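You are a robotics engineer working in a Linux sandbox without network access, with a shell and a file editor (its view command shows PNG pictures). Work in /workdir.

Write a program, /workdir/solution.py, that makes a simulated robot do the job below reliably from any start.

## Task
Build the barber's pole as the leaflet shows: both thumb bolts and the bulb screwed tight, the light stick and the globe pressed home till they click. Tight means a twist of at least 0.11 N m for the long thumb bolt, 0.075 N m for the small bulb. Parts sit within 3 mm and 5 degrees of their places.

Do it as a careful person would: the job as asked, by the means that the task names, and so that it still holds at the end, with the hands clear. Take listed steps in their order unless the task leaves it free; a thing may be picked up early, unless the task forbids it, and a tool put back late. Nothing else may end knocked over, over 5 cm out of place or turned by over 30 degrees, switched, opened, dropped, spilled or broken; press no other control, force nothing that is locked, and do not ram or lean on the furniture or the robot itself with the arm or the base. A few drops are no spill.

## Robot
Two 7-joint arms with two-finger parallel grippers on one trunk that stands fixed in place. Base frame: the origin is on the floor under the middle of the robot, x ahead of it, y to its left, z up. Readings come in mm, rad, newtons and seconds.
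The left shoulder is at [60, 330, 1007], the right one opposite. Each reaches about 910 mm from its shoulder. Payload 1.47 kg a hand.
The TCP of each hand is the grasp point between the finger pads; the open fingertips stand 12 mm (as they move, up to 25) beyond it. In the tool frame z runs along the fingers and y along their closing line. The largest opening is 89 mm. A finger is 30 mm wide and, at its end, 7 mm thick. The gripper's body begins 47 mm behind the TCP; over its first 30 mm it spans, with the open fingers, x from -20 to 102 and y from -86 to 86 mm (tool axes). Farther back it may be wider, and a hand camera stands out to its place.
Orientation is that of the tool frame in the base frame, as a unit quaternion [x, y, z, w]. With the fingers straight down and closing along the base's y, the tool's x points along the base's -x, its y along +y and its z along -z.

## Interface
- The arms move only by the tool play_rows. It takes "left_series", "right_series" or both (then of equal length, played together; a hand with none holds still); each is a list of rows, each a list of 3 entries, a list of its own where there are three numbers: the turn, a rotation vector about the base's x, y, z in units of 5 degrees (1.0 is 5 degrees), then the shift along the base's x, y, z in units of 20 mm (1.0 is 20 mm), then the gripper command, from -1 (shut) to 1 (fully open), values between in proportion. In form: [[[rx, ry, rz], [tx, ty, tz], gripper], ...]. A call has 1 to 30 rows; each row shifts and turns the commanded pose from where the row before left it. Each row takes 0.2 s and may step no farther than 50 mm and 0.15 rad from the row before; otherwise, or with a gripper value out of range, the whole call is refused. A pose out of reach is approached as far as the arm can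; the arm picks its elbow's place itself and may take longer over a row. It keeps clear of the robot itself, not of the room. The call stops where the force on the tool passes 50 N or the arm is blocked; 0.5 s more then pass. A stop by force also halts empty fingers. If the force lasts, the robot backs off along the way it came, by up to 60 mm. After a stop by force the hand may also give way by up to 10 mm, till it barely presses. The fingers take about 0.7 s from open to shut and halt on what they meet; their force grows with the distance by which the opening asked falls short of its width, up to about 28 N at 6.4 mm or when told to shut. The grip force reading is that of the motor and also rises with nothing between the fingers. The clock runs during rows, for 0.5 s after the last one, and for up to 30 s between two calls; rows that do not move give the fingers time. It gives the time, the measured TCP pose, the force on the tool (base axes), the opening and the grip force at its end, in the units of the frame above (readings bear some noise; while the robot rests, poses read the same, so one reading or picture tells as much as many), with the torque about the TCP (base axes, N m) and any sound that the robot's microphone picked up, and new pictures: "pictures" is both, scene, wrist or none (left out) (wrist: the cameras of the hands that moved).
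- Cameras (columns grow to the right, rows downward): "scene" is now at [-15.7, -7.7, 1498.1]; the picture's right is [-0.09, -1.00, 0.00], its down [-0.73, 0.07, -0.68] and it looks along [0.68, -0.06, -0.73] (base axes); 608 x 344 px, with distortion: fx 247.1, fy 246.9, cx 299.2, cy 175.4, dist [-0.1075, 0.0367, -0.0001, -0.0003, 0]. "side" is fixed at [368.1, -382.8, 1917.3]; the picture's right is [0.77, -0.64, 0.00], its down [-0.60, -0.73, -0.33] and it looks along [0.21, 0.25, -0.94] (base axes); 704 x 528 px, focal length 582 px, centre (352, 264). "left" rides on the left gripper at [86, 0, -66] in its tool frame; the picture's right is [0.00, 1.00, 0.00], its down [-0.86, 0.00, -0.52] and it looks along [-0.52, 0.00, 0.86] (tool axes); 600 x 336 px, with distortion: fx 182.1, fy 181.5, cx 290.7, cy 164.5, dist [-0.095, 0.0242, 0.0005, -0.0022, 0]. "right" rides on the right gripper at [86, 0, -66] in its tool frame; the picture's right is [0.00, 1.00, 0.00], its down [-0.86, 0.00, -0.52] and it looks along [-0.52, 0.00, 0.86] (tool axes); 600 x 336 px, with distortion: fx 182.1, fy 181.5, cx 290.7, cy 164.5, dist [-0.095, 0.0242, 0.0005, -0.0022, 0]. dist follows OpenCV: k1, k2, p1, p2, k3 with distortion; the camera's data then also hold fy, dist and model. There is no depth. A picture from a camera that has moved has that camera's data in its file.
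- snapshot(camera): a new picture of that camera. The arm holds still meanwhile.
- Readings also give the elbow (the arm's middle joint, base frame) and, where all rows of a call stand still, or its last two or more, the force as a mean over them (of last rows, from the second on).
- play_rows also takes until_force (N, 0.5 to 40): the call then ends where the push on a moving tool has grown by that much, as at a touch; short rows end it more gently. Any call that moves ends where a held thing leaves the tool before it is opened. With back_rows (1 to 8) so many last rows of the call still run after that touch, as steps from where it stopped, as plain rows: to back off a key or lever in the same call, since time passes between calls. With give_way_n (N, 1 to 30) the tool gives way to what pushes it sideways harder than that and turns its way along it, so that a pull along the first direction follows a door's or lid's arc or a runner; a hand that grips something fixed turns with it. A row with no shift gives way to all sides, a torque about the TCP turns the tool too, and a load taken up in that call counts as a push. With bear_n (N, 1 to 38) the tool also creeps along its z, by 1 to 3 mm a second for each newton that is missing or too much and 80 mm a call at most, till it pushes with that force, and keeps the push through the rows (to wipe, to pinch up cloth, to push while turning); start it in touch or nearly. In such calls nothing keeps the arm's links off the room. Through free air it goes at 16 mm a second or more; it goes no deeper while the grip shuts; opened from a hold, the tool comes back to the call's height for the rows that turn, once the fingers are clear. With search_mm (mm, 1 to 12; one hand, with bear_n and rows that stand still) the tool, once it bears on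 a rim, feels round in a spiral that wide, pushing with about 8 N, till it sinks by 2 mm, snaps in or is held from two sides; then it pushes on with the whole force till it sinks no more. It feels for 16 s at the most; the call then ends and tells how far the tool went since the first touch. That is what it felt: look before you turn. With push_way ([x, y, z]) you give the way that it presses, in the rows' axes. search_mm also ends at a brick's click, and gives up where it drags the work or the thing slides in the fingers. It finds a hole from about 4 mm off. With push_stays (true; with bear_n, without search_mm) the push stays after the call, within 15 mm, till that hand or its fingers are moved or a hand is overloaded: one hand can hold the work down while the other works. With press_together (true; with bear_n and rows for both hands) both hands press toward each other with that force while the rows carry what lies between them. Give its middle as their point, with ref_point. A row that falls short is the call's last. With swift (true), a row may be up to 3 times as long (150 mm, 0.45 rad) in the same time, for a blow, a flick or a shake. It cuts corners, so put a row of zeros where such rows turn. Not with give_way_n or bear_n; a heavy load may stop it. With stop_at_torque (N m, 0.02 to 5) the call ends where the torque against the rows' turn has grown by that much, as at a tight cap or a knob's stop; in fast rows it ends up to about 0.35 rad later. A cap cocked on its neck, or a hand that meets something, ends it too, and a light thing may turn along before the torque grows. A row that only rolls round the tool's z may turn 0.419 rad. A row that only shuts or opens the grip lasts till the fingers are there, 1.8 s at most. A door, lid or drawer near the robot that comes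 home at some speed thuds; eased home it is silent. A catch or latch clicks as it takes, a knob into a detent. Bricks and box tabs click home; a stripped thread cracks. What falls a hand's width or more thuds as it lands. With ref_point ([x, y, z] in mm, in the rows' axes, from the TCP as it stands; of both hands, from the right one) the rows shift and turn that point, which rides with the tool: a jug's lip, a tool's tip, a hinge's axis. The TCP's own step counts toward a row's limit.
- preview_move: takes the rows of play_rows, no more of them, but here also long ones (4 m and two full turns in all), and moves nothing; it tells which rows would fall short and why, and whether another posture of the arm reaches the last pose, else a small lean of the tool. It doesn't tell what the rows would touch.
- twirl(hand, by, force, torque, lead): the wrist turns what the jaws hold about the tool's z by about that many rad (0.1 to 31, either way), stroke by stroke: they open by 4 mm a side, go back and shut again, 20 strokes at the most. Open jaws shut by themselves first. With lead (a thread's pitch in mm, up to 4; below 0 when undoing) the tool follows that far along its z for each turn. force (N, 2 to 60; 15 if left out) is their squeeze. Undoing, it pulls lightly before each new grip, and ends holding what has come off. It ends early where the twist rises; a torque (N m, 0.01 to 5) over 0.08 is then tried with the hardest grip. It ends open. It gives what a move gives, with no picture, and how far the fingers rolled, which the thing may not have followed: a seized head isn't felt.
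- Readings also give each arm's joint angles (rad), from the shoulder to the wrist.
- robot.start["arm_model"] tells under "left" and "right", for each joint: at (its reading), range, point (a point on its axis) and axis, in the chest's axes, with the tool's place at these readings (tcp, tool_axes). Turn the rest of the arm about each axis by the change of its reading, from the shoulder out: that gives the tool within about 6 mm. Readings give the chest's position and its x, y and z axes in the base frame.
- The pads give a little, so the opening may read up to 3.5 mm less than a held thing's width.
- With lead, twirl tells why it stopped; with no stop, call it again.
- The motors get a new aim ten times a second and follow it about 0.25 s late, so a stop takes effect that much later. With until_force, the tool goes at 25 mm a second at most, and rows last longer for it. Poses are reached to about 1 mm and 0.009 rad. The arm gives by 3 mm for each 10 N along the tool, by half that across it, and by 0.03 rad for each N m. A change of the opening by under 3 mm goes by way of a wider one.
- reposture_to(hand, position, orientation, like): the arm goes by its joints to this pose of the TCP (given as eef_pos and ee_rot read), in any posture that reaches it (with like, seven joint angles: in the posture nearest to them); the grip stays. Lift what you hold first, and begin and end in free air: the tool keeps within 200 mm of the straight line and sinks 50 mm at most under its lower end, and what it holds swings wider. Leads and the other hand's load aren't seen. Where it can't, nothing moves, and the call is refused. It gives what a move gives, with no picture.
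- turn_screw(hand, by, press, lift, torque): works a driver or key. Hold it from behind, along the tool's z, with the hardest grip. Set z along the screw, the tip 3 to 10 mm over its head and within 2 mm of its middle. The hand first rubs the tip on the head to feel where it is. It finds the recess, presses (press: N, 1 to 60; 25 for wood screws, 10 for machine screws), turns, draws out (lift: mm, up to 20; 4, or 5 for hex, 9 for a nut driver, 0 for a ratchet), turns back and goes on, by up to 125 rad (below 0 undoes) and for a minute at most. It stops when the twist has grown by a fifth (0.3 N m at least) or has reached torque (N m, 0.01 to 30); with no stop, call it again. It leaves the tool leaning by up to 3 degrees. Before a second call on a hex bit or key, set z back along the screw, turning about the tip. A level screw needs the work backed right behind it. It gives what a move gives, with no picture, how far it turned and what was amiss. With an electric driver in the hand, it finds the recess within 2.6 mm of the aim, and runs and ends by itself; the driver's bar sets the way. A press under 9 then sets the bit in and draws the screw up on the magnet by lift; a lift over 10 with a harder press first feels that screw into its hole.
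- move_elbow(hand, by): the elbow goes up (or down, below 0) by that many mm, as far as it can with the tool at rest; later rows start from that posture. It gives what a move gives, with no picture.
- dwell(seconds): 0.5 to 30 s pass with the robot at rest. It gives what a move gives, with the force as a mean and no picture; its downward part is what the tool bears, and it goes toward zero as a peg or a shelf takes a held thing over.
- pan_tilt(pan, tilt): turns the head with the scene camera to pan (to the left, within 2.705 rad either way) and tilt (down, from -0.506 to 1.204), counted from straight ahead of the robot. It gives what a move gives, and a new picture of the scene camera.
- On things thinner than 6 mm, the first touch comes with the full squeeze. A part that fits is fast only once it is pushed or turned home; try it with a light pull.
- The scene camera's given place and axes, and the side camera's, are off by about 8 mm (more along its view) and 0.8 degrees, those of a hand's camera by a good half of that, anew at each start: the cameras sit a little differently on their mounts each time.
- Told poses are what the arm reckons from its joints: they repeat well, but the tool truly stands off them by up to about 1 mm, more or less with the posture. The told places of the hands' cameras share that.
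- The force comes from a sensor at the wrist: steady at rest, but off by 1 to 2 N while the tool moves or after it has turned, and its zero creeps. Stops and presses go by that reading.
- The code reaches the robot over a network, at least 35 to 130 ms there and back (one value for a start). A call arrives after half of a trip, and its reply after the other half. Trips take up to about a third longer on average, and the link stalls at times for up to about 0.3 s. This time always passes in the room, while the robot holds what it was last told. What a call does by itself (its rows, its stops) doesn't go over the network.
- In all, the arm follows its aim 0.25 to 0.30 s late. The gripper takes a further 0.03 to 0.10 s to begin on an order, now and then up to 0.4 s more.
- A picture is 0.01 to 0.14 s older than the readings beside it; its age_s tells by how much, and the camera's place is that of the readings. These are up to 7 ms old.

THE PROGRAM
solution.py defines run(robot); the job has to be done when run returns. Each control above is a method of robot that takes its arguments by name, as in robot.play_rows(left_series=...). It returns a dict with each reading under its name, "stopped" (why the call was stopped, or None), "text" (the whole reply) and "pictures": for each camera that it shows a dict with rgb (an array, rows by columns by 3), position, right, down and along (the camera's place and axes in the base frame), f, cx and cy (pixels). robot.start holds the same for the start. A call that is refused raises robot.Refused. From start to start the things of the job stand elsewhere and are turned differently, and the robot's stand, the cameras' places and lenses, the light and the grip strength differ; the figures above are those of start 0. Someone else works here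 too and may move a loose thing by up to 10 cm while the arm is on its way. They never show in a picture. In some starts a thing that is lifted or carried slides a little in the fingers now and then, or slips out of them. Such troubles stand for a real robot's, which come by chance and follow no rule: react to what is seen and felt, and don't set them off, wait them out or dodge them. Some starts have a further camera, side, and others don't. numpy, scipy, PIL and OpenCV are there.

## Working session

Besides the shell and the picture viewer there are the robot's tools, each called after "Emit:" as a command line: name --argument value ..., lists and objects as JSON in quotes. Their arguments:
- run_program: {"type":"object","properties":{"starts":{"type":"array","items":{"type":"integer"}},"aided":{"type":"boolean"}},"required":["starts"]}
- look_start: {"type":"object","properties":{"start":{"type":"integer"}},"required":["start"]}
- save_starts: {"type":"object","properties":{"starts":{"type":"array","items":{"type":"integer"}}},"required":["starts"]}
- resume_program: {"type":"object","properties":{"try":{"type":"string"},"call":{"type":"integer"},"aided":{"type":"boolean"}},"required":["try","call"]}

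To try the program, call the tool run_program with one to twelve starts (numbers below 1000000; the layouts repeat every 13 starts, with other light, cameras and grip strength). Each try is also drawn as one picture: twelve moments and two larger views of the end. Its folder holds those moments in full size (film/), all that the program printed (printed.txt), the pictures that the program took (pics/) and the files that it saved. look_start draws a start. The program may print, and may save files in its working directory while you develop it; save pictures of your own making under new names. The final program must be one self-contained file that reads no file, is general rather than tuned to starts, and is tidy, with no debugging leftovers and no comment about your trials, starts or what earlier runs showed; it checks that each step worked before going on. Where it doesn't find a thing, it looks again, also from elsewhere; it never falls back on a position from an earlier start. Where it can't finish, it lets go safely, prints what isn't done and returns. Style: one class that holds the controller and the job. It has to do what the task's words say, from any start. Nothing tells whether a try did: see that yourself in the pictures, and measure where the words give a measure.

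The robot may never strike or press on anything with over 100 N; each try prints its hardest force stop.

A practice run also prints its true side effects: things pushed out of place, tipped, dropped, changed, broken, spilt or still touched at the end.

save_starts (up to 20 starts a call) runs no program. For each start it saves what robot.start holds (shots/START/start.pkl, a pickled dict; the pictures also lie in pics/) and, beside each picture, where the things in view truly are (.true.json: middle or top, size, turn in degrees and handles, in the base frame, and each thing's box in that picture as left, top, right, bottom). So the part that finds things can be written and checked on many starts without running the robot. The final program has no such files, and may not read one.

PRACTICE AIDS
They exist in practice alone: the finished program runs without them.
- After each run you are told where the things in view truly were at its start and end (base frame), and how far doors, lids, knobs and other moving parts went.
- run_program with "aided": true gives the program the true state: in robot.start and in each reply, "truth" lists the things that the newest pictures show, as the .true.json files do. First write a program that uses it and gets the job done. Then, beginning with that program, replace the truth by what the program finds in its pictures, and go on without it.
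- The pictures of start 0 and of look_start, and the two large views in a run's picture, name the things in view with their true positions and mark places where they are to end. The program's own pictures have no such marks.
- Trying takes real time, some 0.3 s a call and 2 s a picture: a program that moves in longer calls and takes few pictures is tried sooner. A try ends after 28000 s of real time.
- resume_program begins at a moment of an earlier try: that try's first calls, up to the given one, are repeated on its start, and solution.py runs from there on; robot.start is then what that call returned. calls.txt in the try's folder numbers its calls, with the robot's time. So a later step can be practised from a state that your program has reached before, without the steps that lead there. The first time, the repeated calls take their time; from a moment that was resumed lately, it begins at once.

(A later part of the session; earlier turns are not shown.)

```bash
cd /workdir && ls -la . m src runs | head -100 && for f in m/*.py; do echo "#### $f"; cat $f; done
```

```text
.:
total 156
drwxr-xr-x  9 agent agent  4096 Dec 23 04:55 .
drwxr-xr-x 22 root  root   4096 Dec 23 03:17 ..
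-rw-r--r--  1 agent agent   527 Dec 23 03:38 crop.py
-rw-r--r--  1 agent agent   699 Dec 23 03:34 ex1.py
-rw-r--r--  1 agent agent  1348 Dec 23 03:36 ex2.py
-rw-r--r--  1 agent agent  2076 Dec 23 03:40 ex3.py
-rw-r--r--  1 agent agent  1248 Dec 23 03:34 ex_base.py
-rw-r--r--  1 agent agent   997 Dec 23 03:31 geo.py
-rw-r--r--  1 agent agent   882 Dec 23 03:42 j1.py
-rw-r--r--  1 agent agent   800 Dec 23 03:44 j2.py
-rw-r--r--  1 agent agent  2100 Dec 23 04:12 j3.py
-rw-r--r--  1 agent agent  2878 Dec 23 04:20 j4.py
-rw-r--r--  1 agent agent  1828 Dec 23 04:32 j5.py
-rw-r--r--  1 agent agent  3939 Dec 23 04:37 j6.py
-rw-r--r--  1 agent agent  3610 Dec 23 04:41 j7.py
-rw-r--r--  1 agent agent   475 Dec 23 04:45 j8.py
-rw-r--r--  1 agent agent  4149 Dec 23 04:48 j9.py
-rw-r--r--  1 agent agent  1436 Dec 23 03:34 kin.py
-rw-r--r--  1 agent agent   807 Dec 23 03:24 lay.py
drwxr-xr-x  2 agent agent  4096 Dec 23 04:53 m
-rw-r--r--  1 agent agent   647 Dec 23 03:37 mont.py
-rw-r--r--  1 agent agent  6558 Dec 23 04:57 mounts.pkl
-rw-r--r--  1 agent agent  2807 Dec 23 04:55 off.py
drwxr-xr-x  2 agent agent  4096 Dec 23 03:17 pics
-rw-r--r--  1 agent agent   563 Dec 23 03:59 recm.py
drwxr-xr-x 44 agent agent  4096 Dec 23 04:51 runs
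-rw-r--r--  1 agent agent   805 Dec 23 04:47 rv.py
drwxr-xr-x 35 agent agent  4096 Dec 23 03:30 shots
-rw-r--r--  1 agent agent 11525 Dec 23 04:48 solution.py
drwxr-xr-x  2 agent agent  4096 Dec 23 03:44 src
drwxr-xr-x  3 agent agent  4096 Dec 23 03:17 start0
-rw-r--r--  1 agent agent   456 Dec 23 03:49 t.py
-rw-r--r--  1 agent agent   671 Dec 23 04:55 t1.py
drwxr-xr-x  2 agent agent  4096 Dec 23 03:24 v
-rw-r--r--  1 agent agent   649 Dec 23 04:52 zoom.py

m:
total 32
drwxr-xr-x 2 agent agent  4096 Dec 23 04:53 .
drwxr-xr-x 9 agent agent  4096 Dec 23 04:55 ..
-rw-r--r-- 1 agent agent   319 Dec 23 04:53 00_head.py
-rw-r--r-- 1 agent agent   476 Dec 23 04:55 01_shapes.py
-rw-r--r-- 1 agent agent  1184 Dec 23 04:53 02_util.py
-rw-r--r-- 1 agent agent 10449 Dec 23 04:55 30_edges.py

runs:
total 176
drwxr-xr-x 44 agent agent 4096 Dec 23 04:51 .
drwxr-xr-x  9 agent agent 4096 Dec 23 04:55 ..
drwxr-xr-x  4 agent agent 4096 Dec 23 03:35 003_start9
drwxr-xr-x  4 agent agent 4096 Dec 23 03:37 004_start4
drwxr-xr-x  4 agent agent 4096 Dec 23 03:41 005_start5
drwxr-xr-x  4 agent agent 4096 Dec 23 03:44 006_start5
drwxr-xr-x  4 agent agent 4096 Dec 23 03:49 007_start5
drwxr-xr-x  4 agent agent 4096 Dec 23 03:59 008_start5
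drwxr-xr-x  4 agent agent 4096 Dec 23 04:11 009_start5
drwxr-xr-x  4 agent agent 4096 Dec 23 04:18 010_start5
drwxr-xr-x  4 agent agent 4096 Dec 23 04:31 011_start5
drwxr-xr-x  4 agent agent 4096 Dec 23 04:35 012_start5
drwxr-xr-x  4 agent agent 4096 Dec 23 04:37 013_start5
drwxr-xr-x  4 agent agent 4096 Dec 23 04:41 014_start5
drwxr-xr-x  4 agent agent 4096 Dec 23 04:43 015_start5
drwxr-xr-x  4 agent agent 4096 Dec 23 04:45 016_start5
drwxr-xr-x  4 agent agent 4096 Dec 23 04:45 016_start7
drwxr-xr-x  4 agent agent 4096 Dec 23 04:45 016_start8
drwxr-xr-x  4 agent agent 4096 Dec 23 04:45 016_start9
drwxr-xr-x  4 agent agent 4096 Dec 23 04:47 017_start13
drwxr-xr-x  4 agent agent 4096 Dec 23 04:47 017_start14
drwxr-xr-x  4 agent agent 4096 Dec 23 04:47 017_start15
drwxr-xr-x  4 agent agent 4096 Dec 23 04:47 017_start16
drwxr-xr-x  4 agent agent 4096 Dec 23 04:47 017_start17
drwxr-xr-x  4 agent agent 4096 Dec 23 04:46 017_start19
drwxr-xr-x  4 agent agent 4096 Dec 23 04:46 017_start20
drwxr-xr-x  4 agent agent 4096 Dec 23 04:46 017_start21
drwxr-xr-x  4 agent agent 4096 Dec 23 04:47 017_start22
drwxr-xr-x  4 agent agent 4096 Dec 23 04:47 017_start23
drwxr-xr-x  4 agent agent 4096 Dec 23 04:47 017_start24
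drwxr-xr-x  4 agent agent 4096 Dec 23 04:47 017_start25
drwxr-xr-x  4 agent agent 4096 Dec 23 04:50 018_start13
drwxr-xr-x  4 agent agent 4096 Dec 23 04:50 018_start14
drwxr-xr-x  4 agent agent 4096 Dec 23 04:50 018_start15
drwxr-xr-x  4 agent agent 4096 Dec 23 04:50 018_start16
drwxr-xr-x  4 agent agent 4096 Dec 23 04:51 018_start17
drwxr-xr-x  4 agent agent 4096 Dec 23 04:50 018_start18
drwxr-xr-x  4 agent agent 4096 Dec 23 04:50 018_start19
drwxr-xr-x  4 agent agent 4096 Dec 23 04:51 018_start20
drwxr-xr-x  4 agent agent 4096 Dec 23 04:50 018_start21
drwxr-xr-x  4 agent agent 4096 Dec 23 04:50 018_start22
drwxr-xr-x  4 agent agent 4096 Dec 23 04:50 018_start23
drwxr-xr-x  4 agent agent 4096 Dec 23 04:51 018_start24
drwxr-xr-x  4 agent agent 4096 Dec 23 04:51 018_start25

src:
total 16
drwxr-xr-x 2 agent agent 4096 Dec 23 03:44 .
drwxr-xr-x 9 agent agent 4096 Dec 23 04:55 ..
-rw-r--r-- 1 agent agent 7376 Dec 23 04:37 aid.py
#### m/00_head.py
"""Build the barber's pole: find the parts with the hand cameras and fit them by feel."""
from itertools import product
from types import SimpleNamespace

import cv2
import numpy as np
from scipy.optimize import least_squares
from scipy.spatial.transform import Rotation

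HANDS = ('left', 'right')
X, Y, UP = np.eye(3)
#### m/01_shapes.py

# Shapes are lists of solids (kind, x, y, bottom, top, a, b), in mm from the middle of a thing's foot,
# with x toward the back of the table. A rod, glass or ball has radius a and bore b; a box has half sides a and b.
BASE = [('rod', 0, 0, 10, 36, 62, 0), ('rod', 0, 0, 36, 43, 22, 0),
        ('rod', 0, 0, 43, 58, 10.5, 7.5), ('rod', 0, 45, 36, 58, 10.5, 7.5), ('rod', 0, -45, 36, 58, 10.5, 7.5),
        ('box', -46, 0, 36, 44, 5, 28), ('box', -46, 0, 36, 44, 2.5, 25.5)]
#### m/02_util.py


def turn(axis, degrees):
    return Rotation.from_rotvec(np.radians(degrees) * np.asarray(axis, float)).as_matrix()


def tool_axes(yaw, lean):
    """Fingers down and leaning toward the heading yaw, with the camera on that side."""
    return turn(UP, yaw) @ turn(Y, -lean) @ np.diag([1.0, -1.0, -1.0])


def heading(way):
    return float(np.degrees(np.arctan2(way[1], way[0])))


def wrap(degrees, period=360):
    return (degrees + period / 2) % period - period / 2


def norm(vectors):
    return np.linalg.norm(vectors, axis=-1)


def fingertip(gap):
    """How far the fingertips stand beyond the TCP at this opening."""
    return np.sqrt(55 ** 2 - (gap / 2 - 9) ** 2) - 30


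def shifted(pose, step):
    """A pose (place, axes) after a shift in mm and a turn in degrees, both in its own axes."""
    place, axes = pose
    return place + axes @ step[:3], axes @ turn(step[3:], 1)


def grid(**spans):
    """All steps within the given (reach, pitch) along x, y, z and about them (a, b, c)."""
    values = [np.arange(-spans[k][0], spans[k][0] + 1e-6, spans[k][1]) if k in spans else [0.0] for k in 'xyzabc']
    return np.array(list(product(*values)))


class PoleBuilder:
#### m/30_edges.py

    # ---------------------------------------------------------------- measuring in a picture

    @staticmethod
    def prepare(hand, picture, gap):
        """A picture with its camera, its slopes and a mask of what the gripper leaves free."""
        rgb = picture['rgb'].astype(np.float32)
        smooth = cv2.GaussianBlur(rgb, (0, 0), 0.7) / np.percentile(rgb[:220], 70)
        slopes = [cv2.Scharr(smooth, -1, *way, scale=1 / 32) for way in ((1, 0), (0, 1))]
        du, dv = slopes
        power = (du * du + dv * dv).sum(2) + 0.02 ** 2
        grain = np.dstack([(du * du - dv * dv).sum(2), 2 * (du * dv).sum(2)]) / power[..., None]
        return SimpleNamespace(hand=hand, rgb=rgb, slopes=slopes, grain=grain, gap=gap, lens=picture, free=None,
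                               told=(np.array(picture['position'], float),
                                     np.array([picture['right'], picture['down'], picture['along']], float).T))

    def camera(self, view):
        return shifted(view.told, self.mount[view.hand][:6])

    def project(self, view, points):
        eye, axes = self.camera(view)
        local = (points - eye) @ axes
        x, y = np.clip(np.moveaxis(local[..., :2] / np.maximum(local[..., 2:], 1), -1, 0), -5, 5)
        k1, k2, p1, p2, k3 = view.lens['dist']
        r2 = x * x + y * y
        radial = 1 + r2 * (k1 + r2 * (k2 + r2 * k3))
        zoom = 1 + self.mount[view.hand][6] / 100
        u = zoom * view.lens['f'] * (x * radial + 2 * p1 * x * y + p2 * (r2 + 2 * x * x)) + view.lens['cx']
        v = zoom * view.lens['fy'] * (y * radial + 2 * p2 * x * y + p1 * (r2 + 2 * y * y)) + view.lens['cy']
        return np.stack([u, v], -1)

    @staticmethod
    def sample(image, pixels, mode=cv2.INTER_LINEAR):
        """The image at a table of pixels; zero outside it."""
        return cv2.remap(image, pixels.astype(np.float32), None, mode)

    def mask_gripper(self, view, tool, margin):
        place, axes = tool
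        free = np.ones(view.rgb.shape[:2], np.float32)
        free[:3] = free[:, :3] = free[:, -3:] = free[int(0.86 * len(free)):] = 0
        inner, tip = view.gap / 2, fingertip(view.gap)
        sections = [(inner, inner + 7, tip, 15), (inner, inner + 13, tip - 36, 15),
                    (inner, inner + 36, tip - 58, 19), (12, 60, -78, 19)]
        for side, k in product((-1, 1), range(3)):
            corners = [(x, side * y, z) for near, far, z, half in sections[k:k + 2]
                       for y in (near, far) for x in (-half, half)]
            pixels = self.project(view, place + np.array(corners) @ axes.T)
            cv2.fillConvexPoly(free, cv2.convexHull(pixels.round().astype(np.int32)), 0)
        view.free = cv2.erode(free, np.ones((2 * margin + 1,) * 2))

    @staticmethod
    def solid_edges(solid, eye):
        """Points and directions along the rims and flanks of one solid, as seen from eye."""
        kind, x, y, bottom, top, a, b = solid
        middle = np.array([x, y, 0.0])

        def line(start, end):
            count = int(np.clip(norm(end - start) / 4, 1, 20))
            share = (np.arange(count)[:, None] + 0.5) / count
            return start + share * (end - start), np.tile((end - start) / norm(end - start), (count, 1))

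        def loop(centre, u, v):
            angle = np.linspace(0, 2 * np.pi, int(np.clip(2.5 * norm(u), 20, 60)), endpoint=False)[:, None]
            return centre + np.cos(angle) * u + np.sin(angle) * v, (np.cos(angle) * v - np.sin(angle) * u) / norm(u)

        if kind == 'box':
            corners = middle + np.array([(a, b, top), (-a, b, top), (-a, -b, top), (a, -b, top)])
            return [line(corners[k - 1], corners[k]) for k in range(4)]
        if kind == 'ball':
            centre, size = middle + UP * (bottom + top) / 2, np.array([a, a, (top - bottom) / 2])
            sight = (eye - centre) / size
            u, v = np.linalg.svd(sight[None])[2][1:] * np.sqrt(max(1 - 1 / (sight @ sight), 0.01))
            return [loop(centre + size * sight / (sight @ sight), size * u, size * v)]
        edges = [loop(middle + z * UP, r * X, r * Y) for z, r in ((top, a), (top, b), (bottom, a)) if r]
        away = norm((eye - middle)[:2])
        if away > 1.2 * a and top - bottom > 8:
            for side in (-1, 1):
                flank = middle + a * turn(UP, heading(eye - middle) + side * np.degrees(np.arccos(a / away))) @ X
                edges.append(line(flank + bottom * UP, flank + top * UP))
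        return edges

    def outline(self, view, shape, pose, behind=()):
        """The visible edges of a shape in its own axes. The solids in behind only hide edges."""
        place, axes = pose
        eye = (self.camera(view)[0] - place) @ axes
        points, ways = map(np.vstack, zip(*(edge for solid in shape for edge in self.solid_edges(solid, eye))))
        sight = eye - points
        sight[np.abs(sight[:, 2]) < 1e-3, 2] = 1e-3
        seen = self.sample(view.free, self.project(view, place + points @ axes.T)[None])[0] > 0.9
        for kind, x, y, bottom, top, a, b in [*shape, *behind]:
            if kind in ('glass', 'box'):
                continue
            inset = (0.3 * (top - bottom), 0.1 * a) if kind == 'ball' else (0.5, 0.3)
            span = np.sort((np.array([[bottom + inset[0]], [top - inset[0]]]) - points[:, 2]) / sight[:, 2], axis=0)
            span = span.clip(0, 1)
            flat = points[:, :2] - (x, y)
            nearest = np.clip(-(flat * sight[:, :2]).sum(1) / (norm(sight[:, :2]) ** 2 + 1e-9), *span)
            off_axis = norm(flat + np.array([nearest, *span])[..., None] * sight[:, :2])
            seen &= (span[1] <= span[0]) | (off_axis[0] > a - inset[1]) | (off_axis.max(0) < b)
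        return points[seen], ways[seen]

    def trace(self, view, points, ways):
        """Pixels of edge points, and the picture's unit normals across the edges."""
        pixels = self.project(view, points)
        along = self.project(view, points + 0.5 * ways) - pixels
        return pixels, along[..., ::-1] * (1, -1) / (norm(along)[..., None] + 1e-9)

    def match(self, view, shape, pose, steps, behind=()):
        """How well the shape's edges lie on the picture's (1 at best) after each of the steps."""
        points, ways = self.outline(view, shape, pose, behind)
        if len(points) < 6:
            return np.zeros(len(steps))
        place, axes = pose
        turns = (axes @ Rotation.from_rotvec(steps[:, 3:], degrees=True).as_matrix()).transpose(0, 2, 1)
        pixels, normals = self.trace(view, (place + steps[:, :3] @ axes.T)[:, None] + points @ turns, ways @ turns)
        grain = self.sample(view.grain * view.free[..., None], pixels)
        u, v = normals[..., 0], normals[..., 1]
        return (grain[..., 0] * (u * u - v * v) + grain[..., 1] * 2 * u * v).mean(1)

    def search(self, views, shape, pose, *grids, behind=()):
        """The best pose and its score, trying one grid of steps after the other."""
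        for steps in grids:
            scores = np.mean([self.match(view, shape, pose, steps, behind) for view in views], axis=0)
            pose = shifted(pose, steps[scores.argmax()])
        return pose, scores.max()

    def edge_marks(self, view, shape, pose, behind=()):
        """For each point of the outline: the nearest edge in the picture, its normal and a weight."""
        points, ways = self.outline(view, shape, pose, behind)
        if not len(points):
            return points, np.zeros((0, 2)), np.zeros((0, 2)), np.zeros(0)
        pixels, normals = self.trace(view, pose[0] + points @ pose[1].T, ways @ pose[1].T)
        across = np.arange(-2.5, 2.6, 0.125)
        path = pixels[:, None] + across[:, None] * normals[:, None]
        slope = norm(sum(self.sample(view.slopes[k], path, cv2.INTER_CUBIC) * normals[:, k, None, None] for k in (0, 1)))
        slope = cv2.GaussianBlur(slope, (13, 1), 2.5)
        crest = np.zeros(slope.shape, bool)
        crest[:, 2:-2] = (slope[:, 2:-2] >= slope[:, 1:-3]) & (slope[:, 2:-2] >= slope[:, 3:-1])
        best = (crest * slope * np.exp(-0.5 * across ** 2)).argmax(1)
        strength = (crest * slope)[np.arange(len(best)), best]
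        return points, pixels + across[best, None] * normals, normals, strength ** 2 / (strength ** 2 + 0.025 ** 2)

    def misses(self, view, marks, pose):
        """Weighted pixel errors of edge marks, with far ones damped."""
        points, pixels, normals, weights = marks
        miss = ((self.project(view, pose[0] + points @ pose[1].T) - pixels) * normals).sum(1)
        return weights * np.sign(miss) * np.sqrt(np.log1p((miss / 0.5) ** 2))

    def refine(self, views, shape, pose, doubt, behind=(), pivot=0.0):
        """Fit the pose to the edges. doubt: its six uncertainties, the turns about a point pivot mm up its axis."""
        doubt = np.array(doubt, float)
        lever = pivot * np.eye(6)[2]

        def posed(step):
            return shifted(shifted(pose, step * doubt + lever), -lever)

        def errors(step, marks):
            return np.concatenate([step] + [self.misses(v, m, posed(step)) for v, m in zip(views, marks)])

        step = np.zeros(6)
        for _ in range(3):
            marks = [self.edge_marks(view, shape, posed(step), behind) for view in views]
            step = least_squares(errors, step, args=(marks,), max_nfev=8).x
        return posed(step)

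    def fit_mount(self, hand, views, base):
        """Find how the hand's camera really sits, and where the base is, from several views of the base."""
        doubt = np.array([4, 4, 6, 0.5, 0.5, 0.5, 0.001])
        marks = []
        for view in views:
            pose, _ = self.search([view], BASE, base, grid(x=(18, 1.5), y=(18, 1.5), z=(12, 6)),
                                  grid(x=(2, 1), y=(2, 1), z=(6, 3), c=(4, 2)))
            marks.append(self.edge_marks(view, BASE, self.refine([view], BASE, pose, (3, 3, 3, 1, 1, 2))))

        def posed(values):
            return shifted(base, np.r_[values[7:10], 0, 0, values[10]])

        def errors(values):
            self.mount[hand] = values[:7] * doubt
            return np.concatenate([values[:7]] + [self.misses(v, m, posed(values)) for v, m in zip(views, marks)])

        values = least_squares(errors, np.zeros(11)).x
        errors(values)
        marks = [self.edge_marks(view, BASE, posed(values)) for view in views]
        values = least_squares(errors, values).x
        errors(values)
        return posed(values)
```

```bash
cd /workdir && cat src/aid.py && echo "#### off.py" && cat off.py && echo "#### rv.py" && cat rv.py
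```

```text
import numpy as np, pickle
from scipy.spatial.transform import Rotation
np.set_printoptions(precision=2,suppress=True,linewidth=200)
HANDS=('left','right'); UP=np.array([0,0,1.]); TABLE=740.
def spin(axis,a):
    x,y,z=axis; c,s=np.cos(a),np.sin(a); C=1-c
    return np.array([[c+x*x*C,x*y*C-z*s,x*z*C+y*s],[y*x*C+z*s,c+y*y*C,y*z*C-x*s],[z*x*C-y*s,z*y*C+x*s,c+z*z*C]])
def tool_axes(yaw,lean): return spin(UP,np.radians(yaw))@spin((0,1,0),-np.radians(lean))@np.diag([1.,-1,-1])
def tip(gap): return np.sqrt(55**2-(gap/2-9)**2)-30
# width, grip, low, height
G={'drive ring':(33,13,5,20),'light stick':(14,117,0,128),'striped drum':(38,104,0,118),'top bush':(38,11,6,16),'clear tube':(50,135,0,150),
   'brass collar':(59,9,3,18),'hollow pillar':(14,134,0,142),'pole crown':(22,31,25,38),'long thumb bolt':(20,163,157,173),'small bulb':(22,30,19,43),'white globe':(56,37,0,65),'name plate':(50,26,14,34)}
class B:
    def __init__(s,robot):
        s.robot=robot; s.now=dict(robot.start); s.jaw={h:min(1,s.now[h+'_finger_gap']/44.5-1) if s.now[h+'_finger_force']<3 else -1. for h in HANDS}; s.rec=[]; s.seen={(t['name'],0):t for t in s.now['truth'][::-1]}
    def call(s,name,**k):
        o=getattr(s.robot,name)(**k); 
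        if name not in('snapshot','preview_move'): s.now=o
        ex={a:b for a,b in o.items() if not a.startswith(('left','right','chest','head ','stopped')) and a not in('stopped','text','t','truth','pictures','taken')}
        if ex: print('   EXTRA',ex)
        return o
    def pose(s,h): return np.array(s.now[h+'_eef_pos']),Rotation.from_quat(s.now[h+'_ee_rot']).as_matrix()
    def show(s,h,tag=''):
        o=s.now
        print(tag,'t',o['t'],o[h+'_eef_pos'],'F',o[h+'_force'],'T',o[h+'_torque'],'gap',o[h+'_finger_gap'],o[h+'_finger_force'],(o['stopped'] or '')[:14]+(o['stopped'] or '')[30:75])
    def shoulder(s,h): return np.array([60,330 if h=='left' else -330,1007.])
    def fk(s,h,q):
        g=-1 if h=='left' else 1
        P0=s.shoulder(h)+np.array([[0,0,0],[0,0,0],[0,0,293],[52.5,0,293],[-25,0,635.5],[-25,0,635.5],[-101,0,732.5]])
        A0=np.array([[0,0,g],[0,1,0]]*4,float)
        R=np.eye(3);t=np.zeros(3);P=[];A=[]
        for i in range(7):
            P.append(R@P0[i]+t);A.append(R@A0[i])
            r=spin(A0[i],q[i]); t=t+R@(P0[i]-r@P0[i]); R=R@r
        return R@(P0[6]+150*UP)+t,R@np.diag([-1.,-1,1]),np.array(P),np.array(A)
    def ik(s,h,p,R):
        g=-1 if h=='left' else 1
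        d=p-s.shoulder(h); az=np.arctan2(d[1],d[0]); rel=(np.arctan2(R[0,1],-R[1,1])-az+np.pi)%(2*np.pi)-np.pi
        q=np.array([g*az,.2,0,1.8,0,.6,-g*rel])
        lo=np.array([-3,-2,-3,.45,-3,-1.6,-3]);hi=np.array([3,2,3,3.1,3,3,3])
        for i in range(60):
            t,Rc,P,A=s.fk(h,q)
            e=np.r_[(p-t)/300,Rotation.from_matrix(R@Rc.T).as_rotvec(),-.05*q[2]*(i<40)]
            J=np.vstack([np.cross(A,t-P).T/300,A.T,.05*np.eye(7)[2]])
            d=np.linalg.solve(J.T@J+2e-4*np.eye(7),J.T@e)
            q=np.clip(q+d*min(1,0.3/(np.abs(d).max()+1e-9)),lo,hi)
            if np.abs(d).max()<1e-4: break
        return q if np.linalg.norm(e[:6])<3e-3 else None
    def slack(s,h,p,R):
        F=p-247*R[:,2]-s.shoulder(h); u=F/np.linalg.norm(F)+.5*UP; u=u-R[:,2]*(u@R[:,2]); u/=np.linalg.norm(u)
        d=np.linalg.norm(F-76*u); return min(649-d,(d-150)/3)
    def travel(s,h,p,R):
        q=s.ik(h,np.array(p,float),R)
        s.call('reposture_to',hand=h,position=list(p),orientation=list(Rotation.from_matrix(R).as_quat()),like=list(q))
        if s.now['stopped']: print('  travel',s.now['stopped'])
    def rows(s,h,d,w=(0,0,0),step=30,**k):
        d=np.array(d,float); w=np.array(w,float)
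        n=int(min(30,max(1,np.ceil(np.linalg.norm(d)/step),np.ceil(np.linalg.norm(w)/0.12))))
        return s.call('play_rows',**{h+'_series':[[list(np.degrees(w)/5/n),list(d/20/n),s.jaw[h]]]*n},**k)
    def move(s,h,p,R=None,**k):
        p0,R0=s.pose(h)
        return s.rows(h,p-p0,np.zeros(3) if R is None else Rotation.from_matrix(R@R0.T).as_rotvec(),**k)
    def grip(s,h,gap):
        s.jaw[h]=float(np.clip(gap/44.5-1,-1,1)); s.rows(h,(0,0,0))
    def snap(s,h,label):
        o=s.call('snapshot',camera=h)
        s.rec.append(dict(label=label,hand=h,pose=s.pose(h),gap=s.now[h+'_finger_gap'],pic=o['pictures'][h],truth=o['truth']))
    def truth(s,name,i=0):
        t=[t for t in s.now['truth'] if t['name']==name]
        if len(t)>i: s.seen[name,i]=t[i]
        return dict(s.seen[name,i])
    def tp(s,name,i=0):
        t=s.truth(name,i); print('    truth',name,t['centre'],'yaw',t['yaw'],'tilt',t['tilt'],t['foot_top_z'])
    def offset(s,name,lean):
        w,g,low,H=G[name]; a=np.radians(lean); R=tool_axes(0,lean)
        hc=max(g,low+17*np.cos(a)+15*abs(np.sin(a))+1)
        return np.array([0,0,tip(w)-17])-hc*R[2]
    def radial(s,h,p):
        d=p-s.shoulder(h); return np.degrees(np.arctan2(d[1],d[0]))
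    def pick(s,h,name,lean,i=0,yaw=None,lift=None):
        t=s.truth(name,i); foot=np.array([*t['centre'][:2],t['foot_top_z'][0]])
        yaw=s.radial(h,foot) if yaw is None else yaw
        R=tool_axes(yaw,lean); s.off=s.offset(name,lean); p=foot-R@s.off; s.lean=lean; s.name=(name,i)
        print('PICK',name,p,yaw,s.slack(h,p,R))
        s.travel(h,np.r_[p[:2],max(1020,p[2]+60)],R)
        s.jaw[h]=1.
        s.move(h,p+50*UP,R); s.snap(h,'above '+name)
        s.grip(h,min(89,G[name][0]+22))
        s.move(h,p+12*UP,R); s.move(h,p,step=5,until_force=3); s.show(h,' at'); s.snap(h,'at '+name)
        s.grip(h,0); s.show(h,' shut'); s.tp(name,i); s.snap(h,'shut '+name)
        p1,R1=s.pose(h); s.off=R1.T@(foot-p1); s.off[1]=0
        s.rows(h,(0,0,70),step=8); s.show(h,' lifted'); s.tp(name,i)
        s.rows(h,(0,0,(lift or 945)-foot[2]-70)); s.show(h,' up'); s.tp(name,i); assert s.now[h+'_finger_gap']>G[name][0]-5
    def foot(s,h):
        p,R=s.pose(h); return p+R@s.off
    def bring(s,h,mouth,yaw=None):
        yaw=s.radial(h,mouth) if yaw is None else yaw
        R=tool_axes(yaw,s.lean); z=max(s.foot(h)[2],mouth[2]+25); back=-spin(UP,np.radians(yaw))[:,0]*45
        s.travel(h,np.r_[mouth[:2],z]+back-R@s.off,R)
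        s.move(h,mouth+22*UP+back-R@s.off,R); s.snap(h,'back '+s.name[0])
        s.move(h,mouth+22*UP-R@s.off,R); s.snap(h,'over '+s.name[0])
        for z in (16,11,7,4):
            s.rows(h,(mouth+z*UP-s.foot(h))*(.5,.5,1))
        s.tp(*s.name)
    def down(s,h,d,f=3,step=4,**k):
        s.rows(h,(0,0,-d),step=step,until_force=f,**k); s.show(h,f' down {f} foot {s.foot(h)}')
        return s.foot(h)[2]
    def seek(s,h,goal,zmax,f=3):
        for k,(dx,dy) in enumerate([(0,0)]+[(r*np.cos(a),r*np.sin(a)) for r,n in((1.1,6),(2.2,10)) for a in np.arange(n)*2*np.pi/n]):
            if k:
                s.rows(h,(0,0,2.5)); s.rows(h,np.r_[goal[:2]+(dx,dy)-s.foot(h)[:2],0])
            if s.down(h,s.foot(h)[2]-zmax+25,f)<zmax: return True
        raise RuntimeError('no fit')
    def release(s,h,extra=8):
        s.tp(*s.name); s.snap(h,'seated '+s.name[0])
        s.grip(h,G[s.name[0]][0]+extra); s.show(h,' open'); s.tp(*s.name)
        s.rows(h,(0,0,45),step=8); s.snap(h,'after '+s.name[0]); s.tp(*s.name)
        s.rows(h,(0,0,max(0,1030-s.pose(h)[0][2])))
    def park(s,h):
        s.travel(h,s.shoulder(h)+(450,0,80),tool_axes(0,25))
def run(robot):
    b=B(robot)
    try: job(b)
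    finally: pickle.dump(b.rec,open('rec.pkl','wb'))
#### off.py
import glob,time,sys
from rv import *
exec(compile(''.join(open(f).read() for f in sorted(glob.glob('m/*.py'))),'main','exec'))
np.set_printoptions(precision=2,suppress=True,linewidth=200)
def blank():
    b=PoleBuilder.__new__(PoleBuilder); b.mount={h:np.zeros(7) for h in HANDS}; return b
def mkview(b,r,margin=3):
    v=b.prepare(r['hand'],r['pic'],r['gap']); b.mask_gripper(v,r['pose'],margin); v.label=r['label']; v.tool=r['pose']; return v
def things(rec):
    T={}
    for r in rec[:9]:
        for t in r['truth']: T.setdefault((t['name'],round(t['centre'][0]/9),round(t['centre'][1]/9)),t)
    T=list(T.values())
    if not any(t['name']=='pole base' for t in T): T.append(dict(name='pole base',centre=[700,[t for t in T if t['name']=='pop screen'][0]['centre'][1]-536,769],yaw=-90,foot_top_z=[740,798]))
    return T
def tpose(t): return np.r_[t['centre'][:2],t['foot_top_z'][0]].astype(float),turn(UP,t['yaw']+90)
def draw(b,v,shape,pose,n=360,behind=(),rad=None,text=''):
    P,_=b.outline(v,shape,pose,behind); u=b.project(v,pose[0]+P@pose[1].T) if len(P) else np.array([[300.,168]]); c=(u.min(0)+u.max(0))/2; rad=rad or int(np.ptp(u,axis=0).max()/2+10)
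    i=cv2.getRectSubPix(v.rgb[:,:,::-1].copy(),(2*rad,2*rad),tuple(map(float,c))); i=cv2.resize((255*(i.clip(0,255)/255.)**.75).astype('uint8'),(n,n),interpolation=cv2.INTER_CUBIC)
    for q in (u-c)*n/2/rad+(n-1)/2: cv2.circle(i,tuple((q*16).round().astype(int)),14,(0,255,0),-1,cv2.LINE_AA,4)
    cv2.putText(i,text,(3,12),0,.42,(0,255,255))
    return i
def rims(items,shape,behind=()):
    """items: (b,view,pose)"""
    G={}
    for b,v,pose in items:
        P,U,N,W=b.edge_marks(v,shape,pose,behind)
        if not len(P): continue
        eye=(b.camera(v)[0]-pose[0])@pose[1]; f=lambda Q:b.project(v,pose[0]+Q@pose[1].T)
        for i,s in enumerate(shape):
            for j,(Q,T) in enumerate(b.solid_edges(s,eye)):
                k=norm(P[:,None]-Q).min(1)<1e-6
                if not k.any(): continue
                out=(P[k]-(s[1],s[2],0))*(1,1,0)
                if s[0]=='box': out=out-np.outer(out@T[0],T[0])
                out/=norm(out)[:,None]; u=f(P[k])
                G.setdefault((i,min(j,2+bool(s[6])) if s[0]!='box' else j),[]).append(np.c_[((U[k]-u)*N[k]).sum(1),((f(P[k]+out)-u)*N[k]).sum(1),((f(P[k]+UP)-u)*N[k]).sum(1),W[k]])
    for (i,j),g in sorted(G.items()):
        g=np.vstack(g); x=np.zeros(2); r=0
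        for _ in range(8):
            w=g[:,3]/np.sqrt(1+((g[:,0]-g[:,1:3]@x)/.6)**2); A=g[:,1:3]*w[:,None]; x=np.linalg.solve(A.T@A+np.eye(2)*.5,A.T@(g[:,0]*w))
            w1=g[:,3]**2/(1+((g[:,0]-g[:,1]*r)/.6)**2); r=(w1*g[:,0]*g[:,1]).sum()/(w1*g[:,1]**2).sum()
        print('  ',shape[i],j,'n',len(g),'dr,dz',x,'dr %.2f w %.2f mad %.2f'%(r,g[:,3].mean(),np.median(np.abs(g[:,0]-g[:,1:3]@x))))
#### rv.py
import pickle,cv2,numpy as np,sys,glob,re
def load(pat):
    for d in sorted(glob.glob(f'runs/{pat}*')):
        try: yield d,pickle.load(open(d+'/rec.pkl','rb'))
        except FileNotFoundError: pass
def sheet(im,n,f='v/a.png'):
    im=list(im)
    while len(im)%n: im.append(im[0]*0)
    cv2.imwrite(f,np.vstack([np.hstack(im[i:i+n]) for i in range(0,len(im),n)]))
if __name__=='__main__':
    im=[]; sc=float(sys.argv[3]) if len(sys.argv)>3 else 1
    for d,rec in load(sys.argv[1]):
        for k,r in enumerate(rec):
            if re.search(sys.argv[2],r['label']+' '+r['hand']):
                i=cv2.resize(r['pic']['rgb'][:,:,::-1],(int(600*sc),int(336*sc)),interpolation=cv2.INTER_AREA); cv2.putText(i,f"{d[-7:]} {k} {r['label']}",(5,15),0,.5,(0,255,255)); im.append(i)
    sheet(im,int(3/sc))
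```

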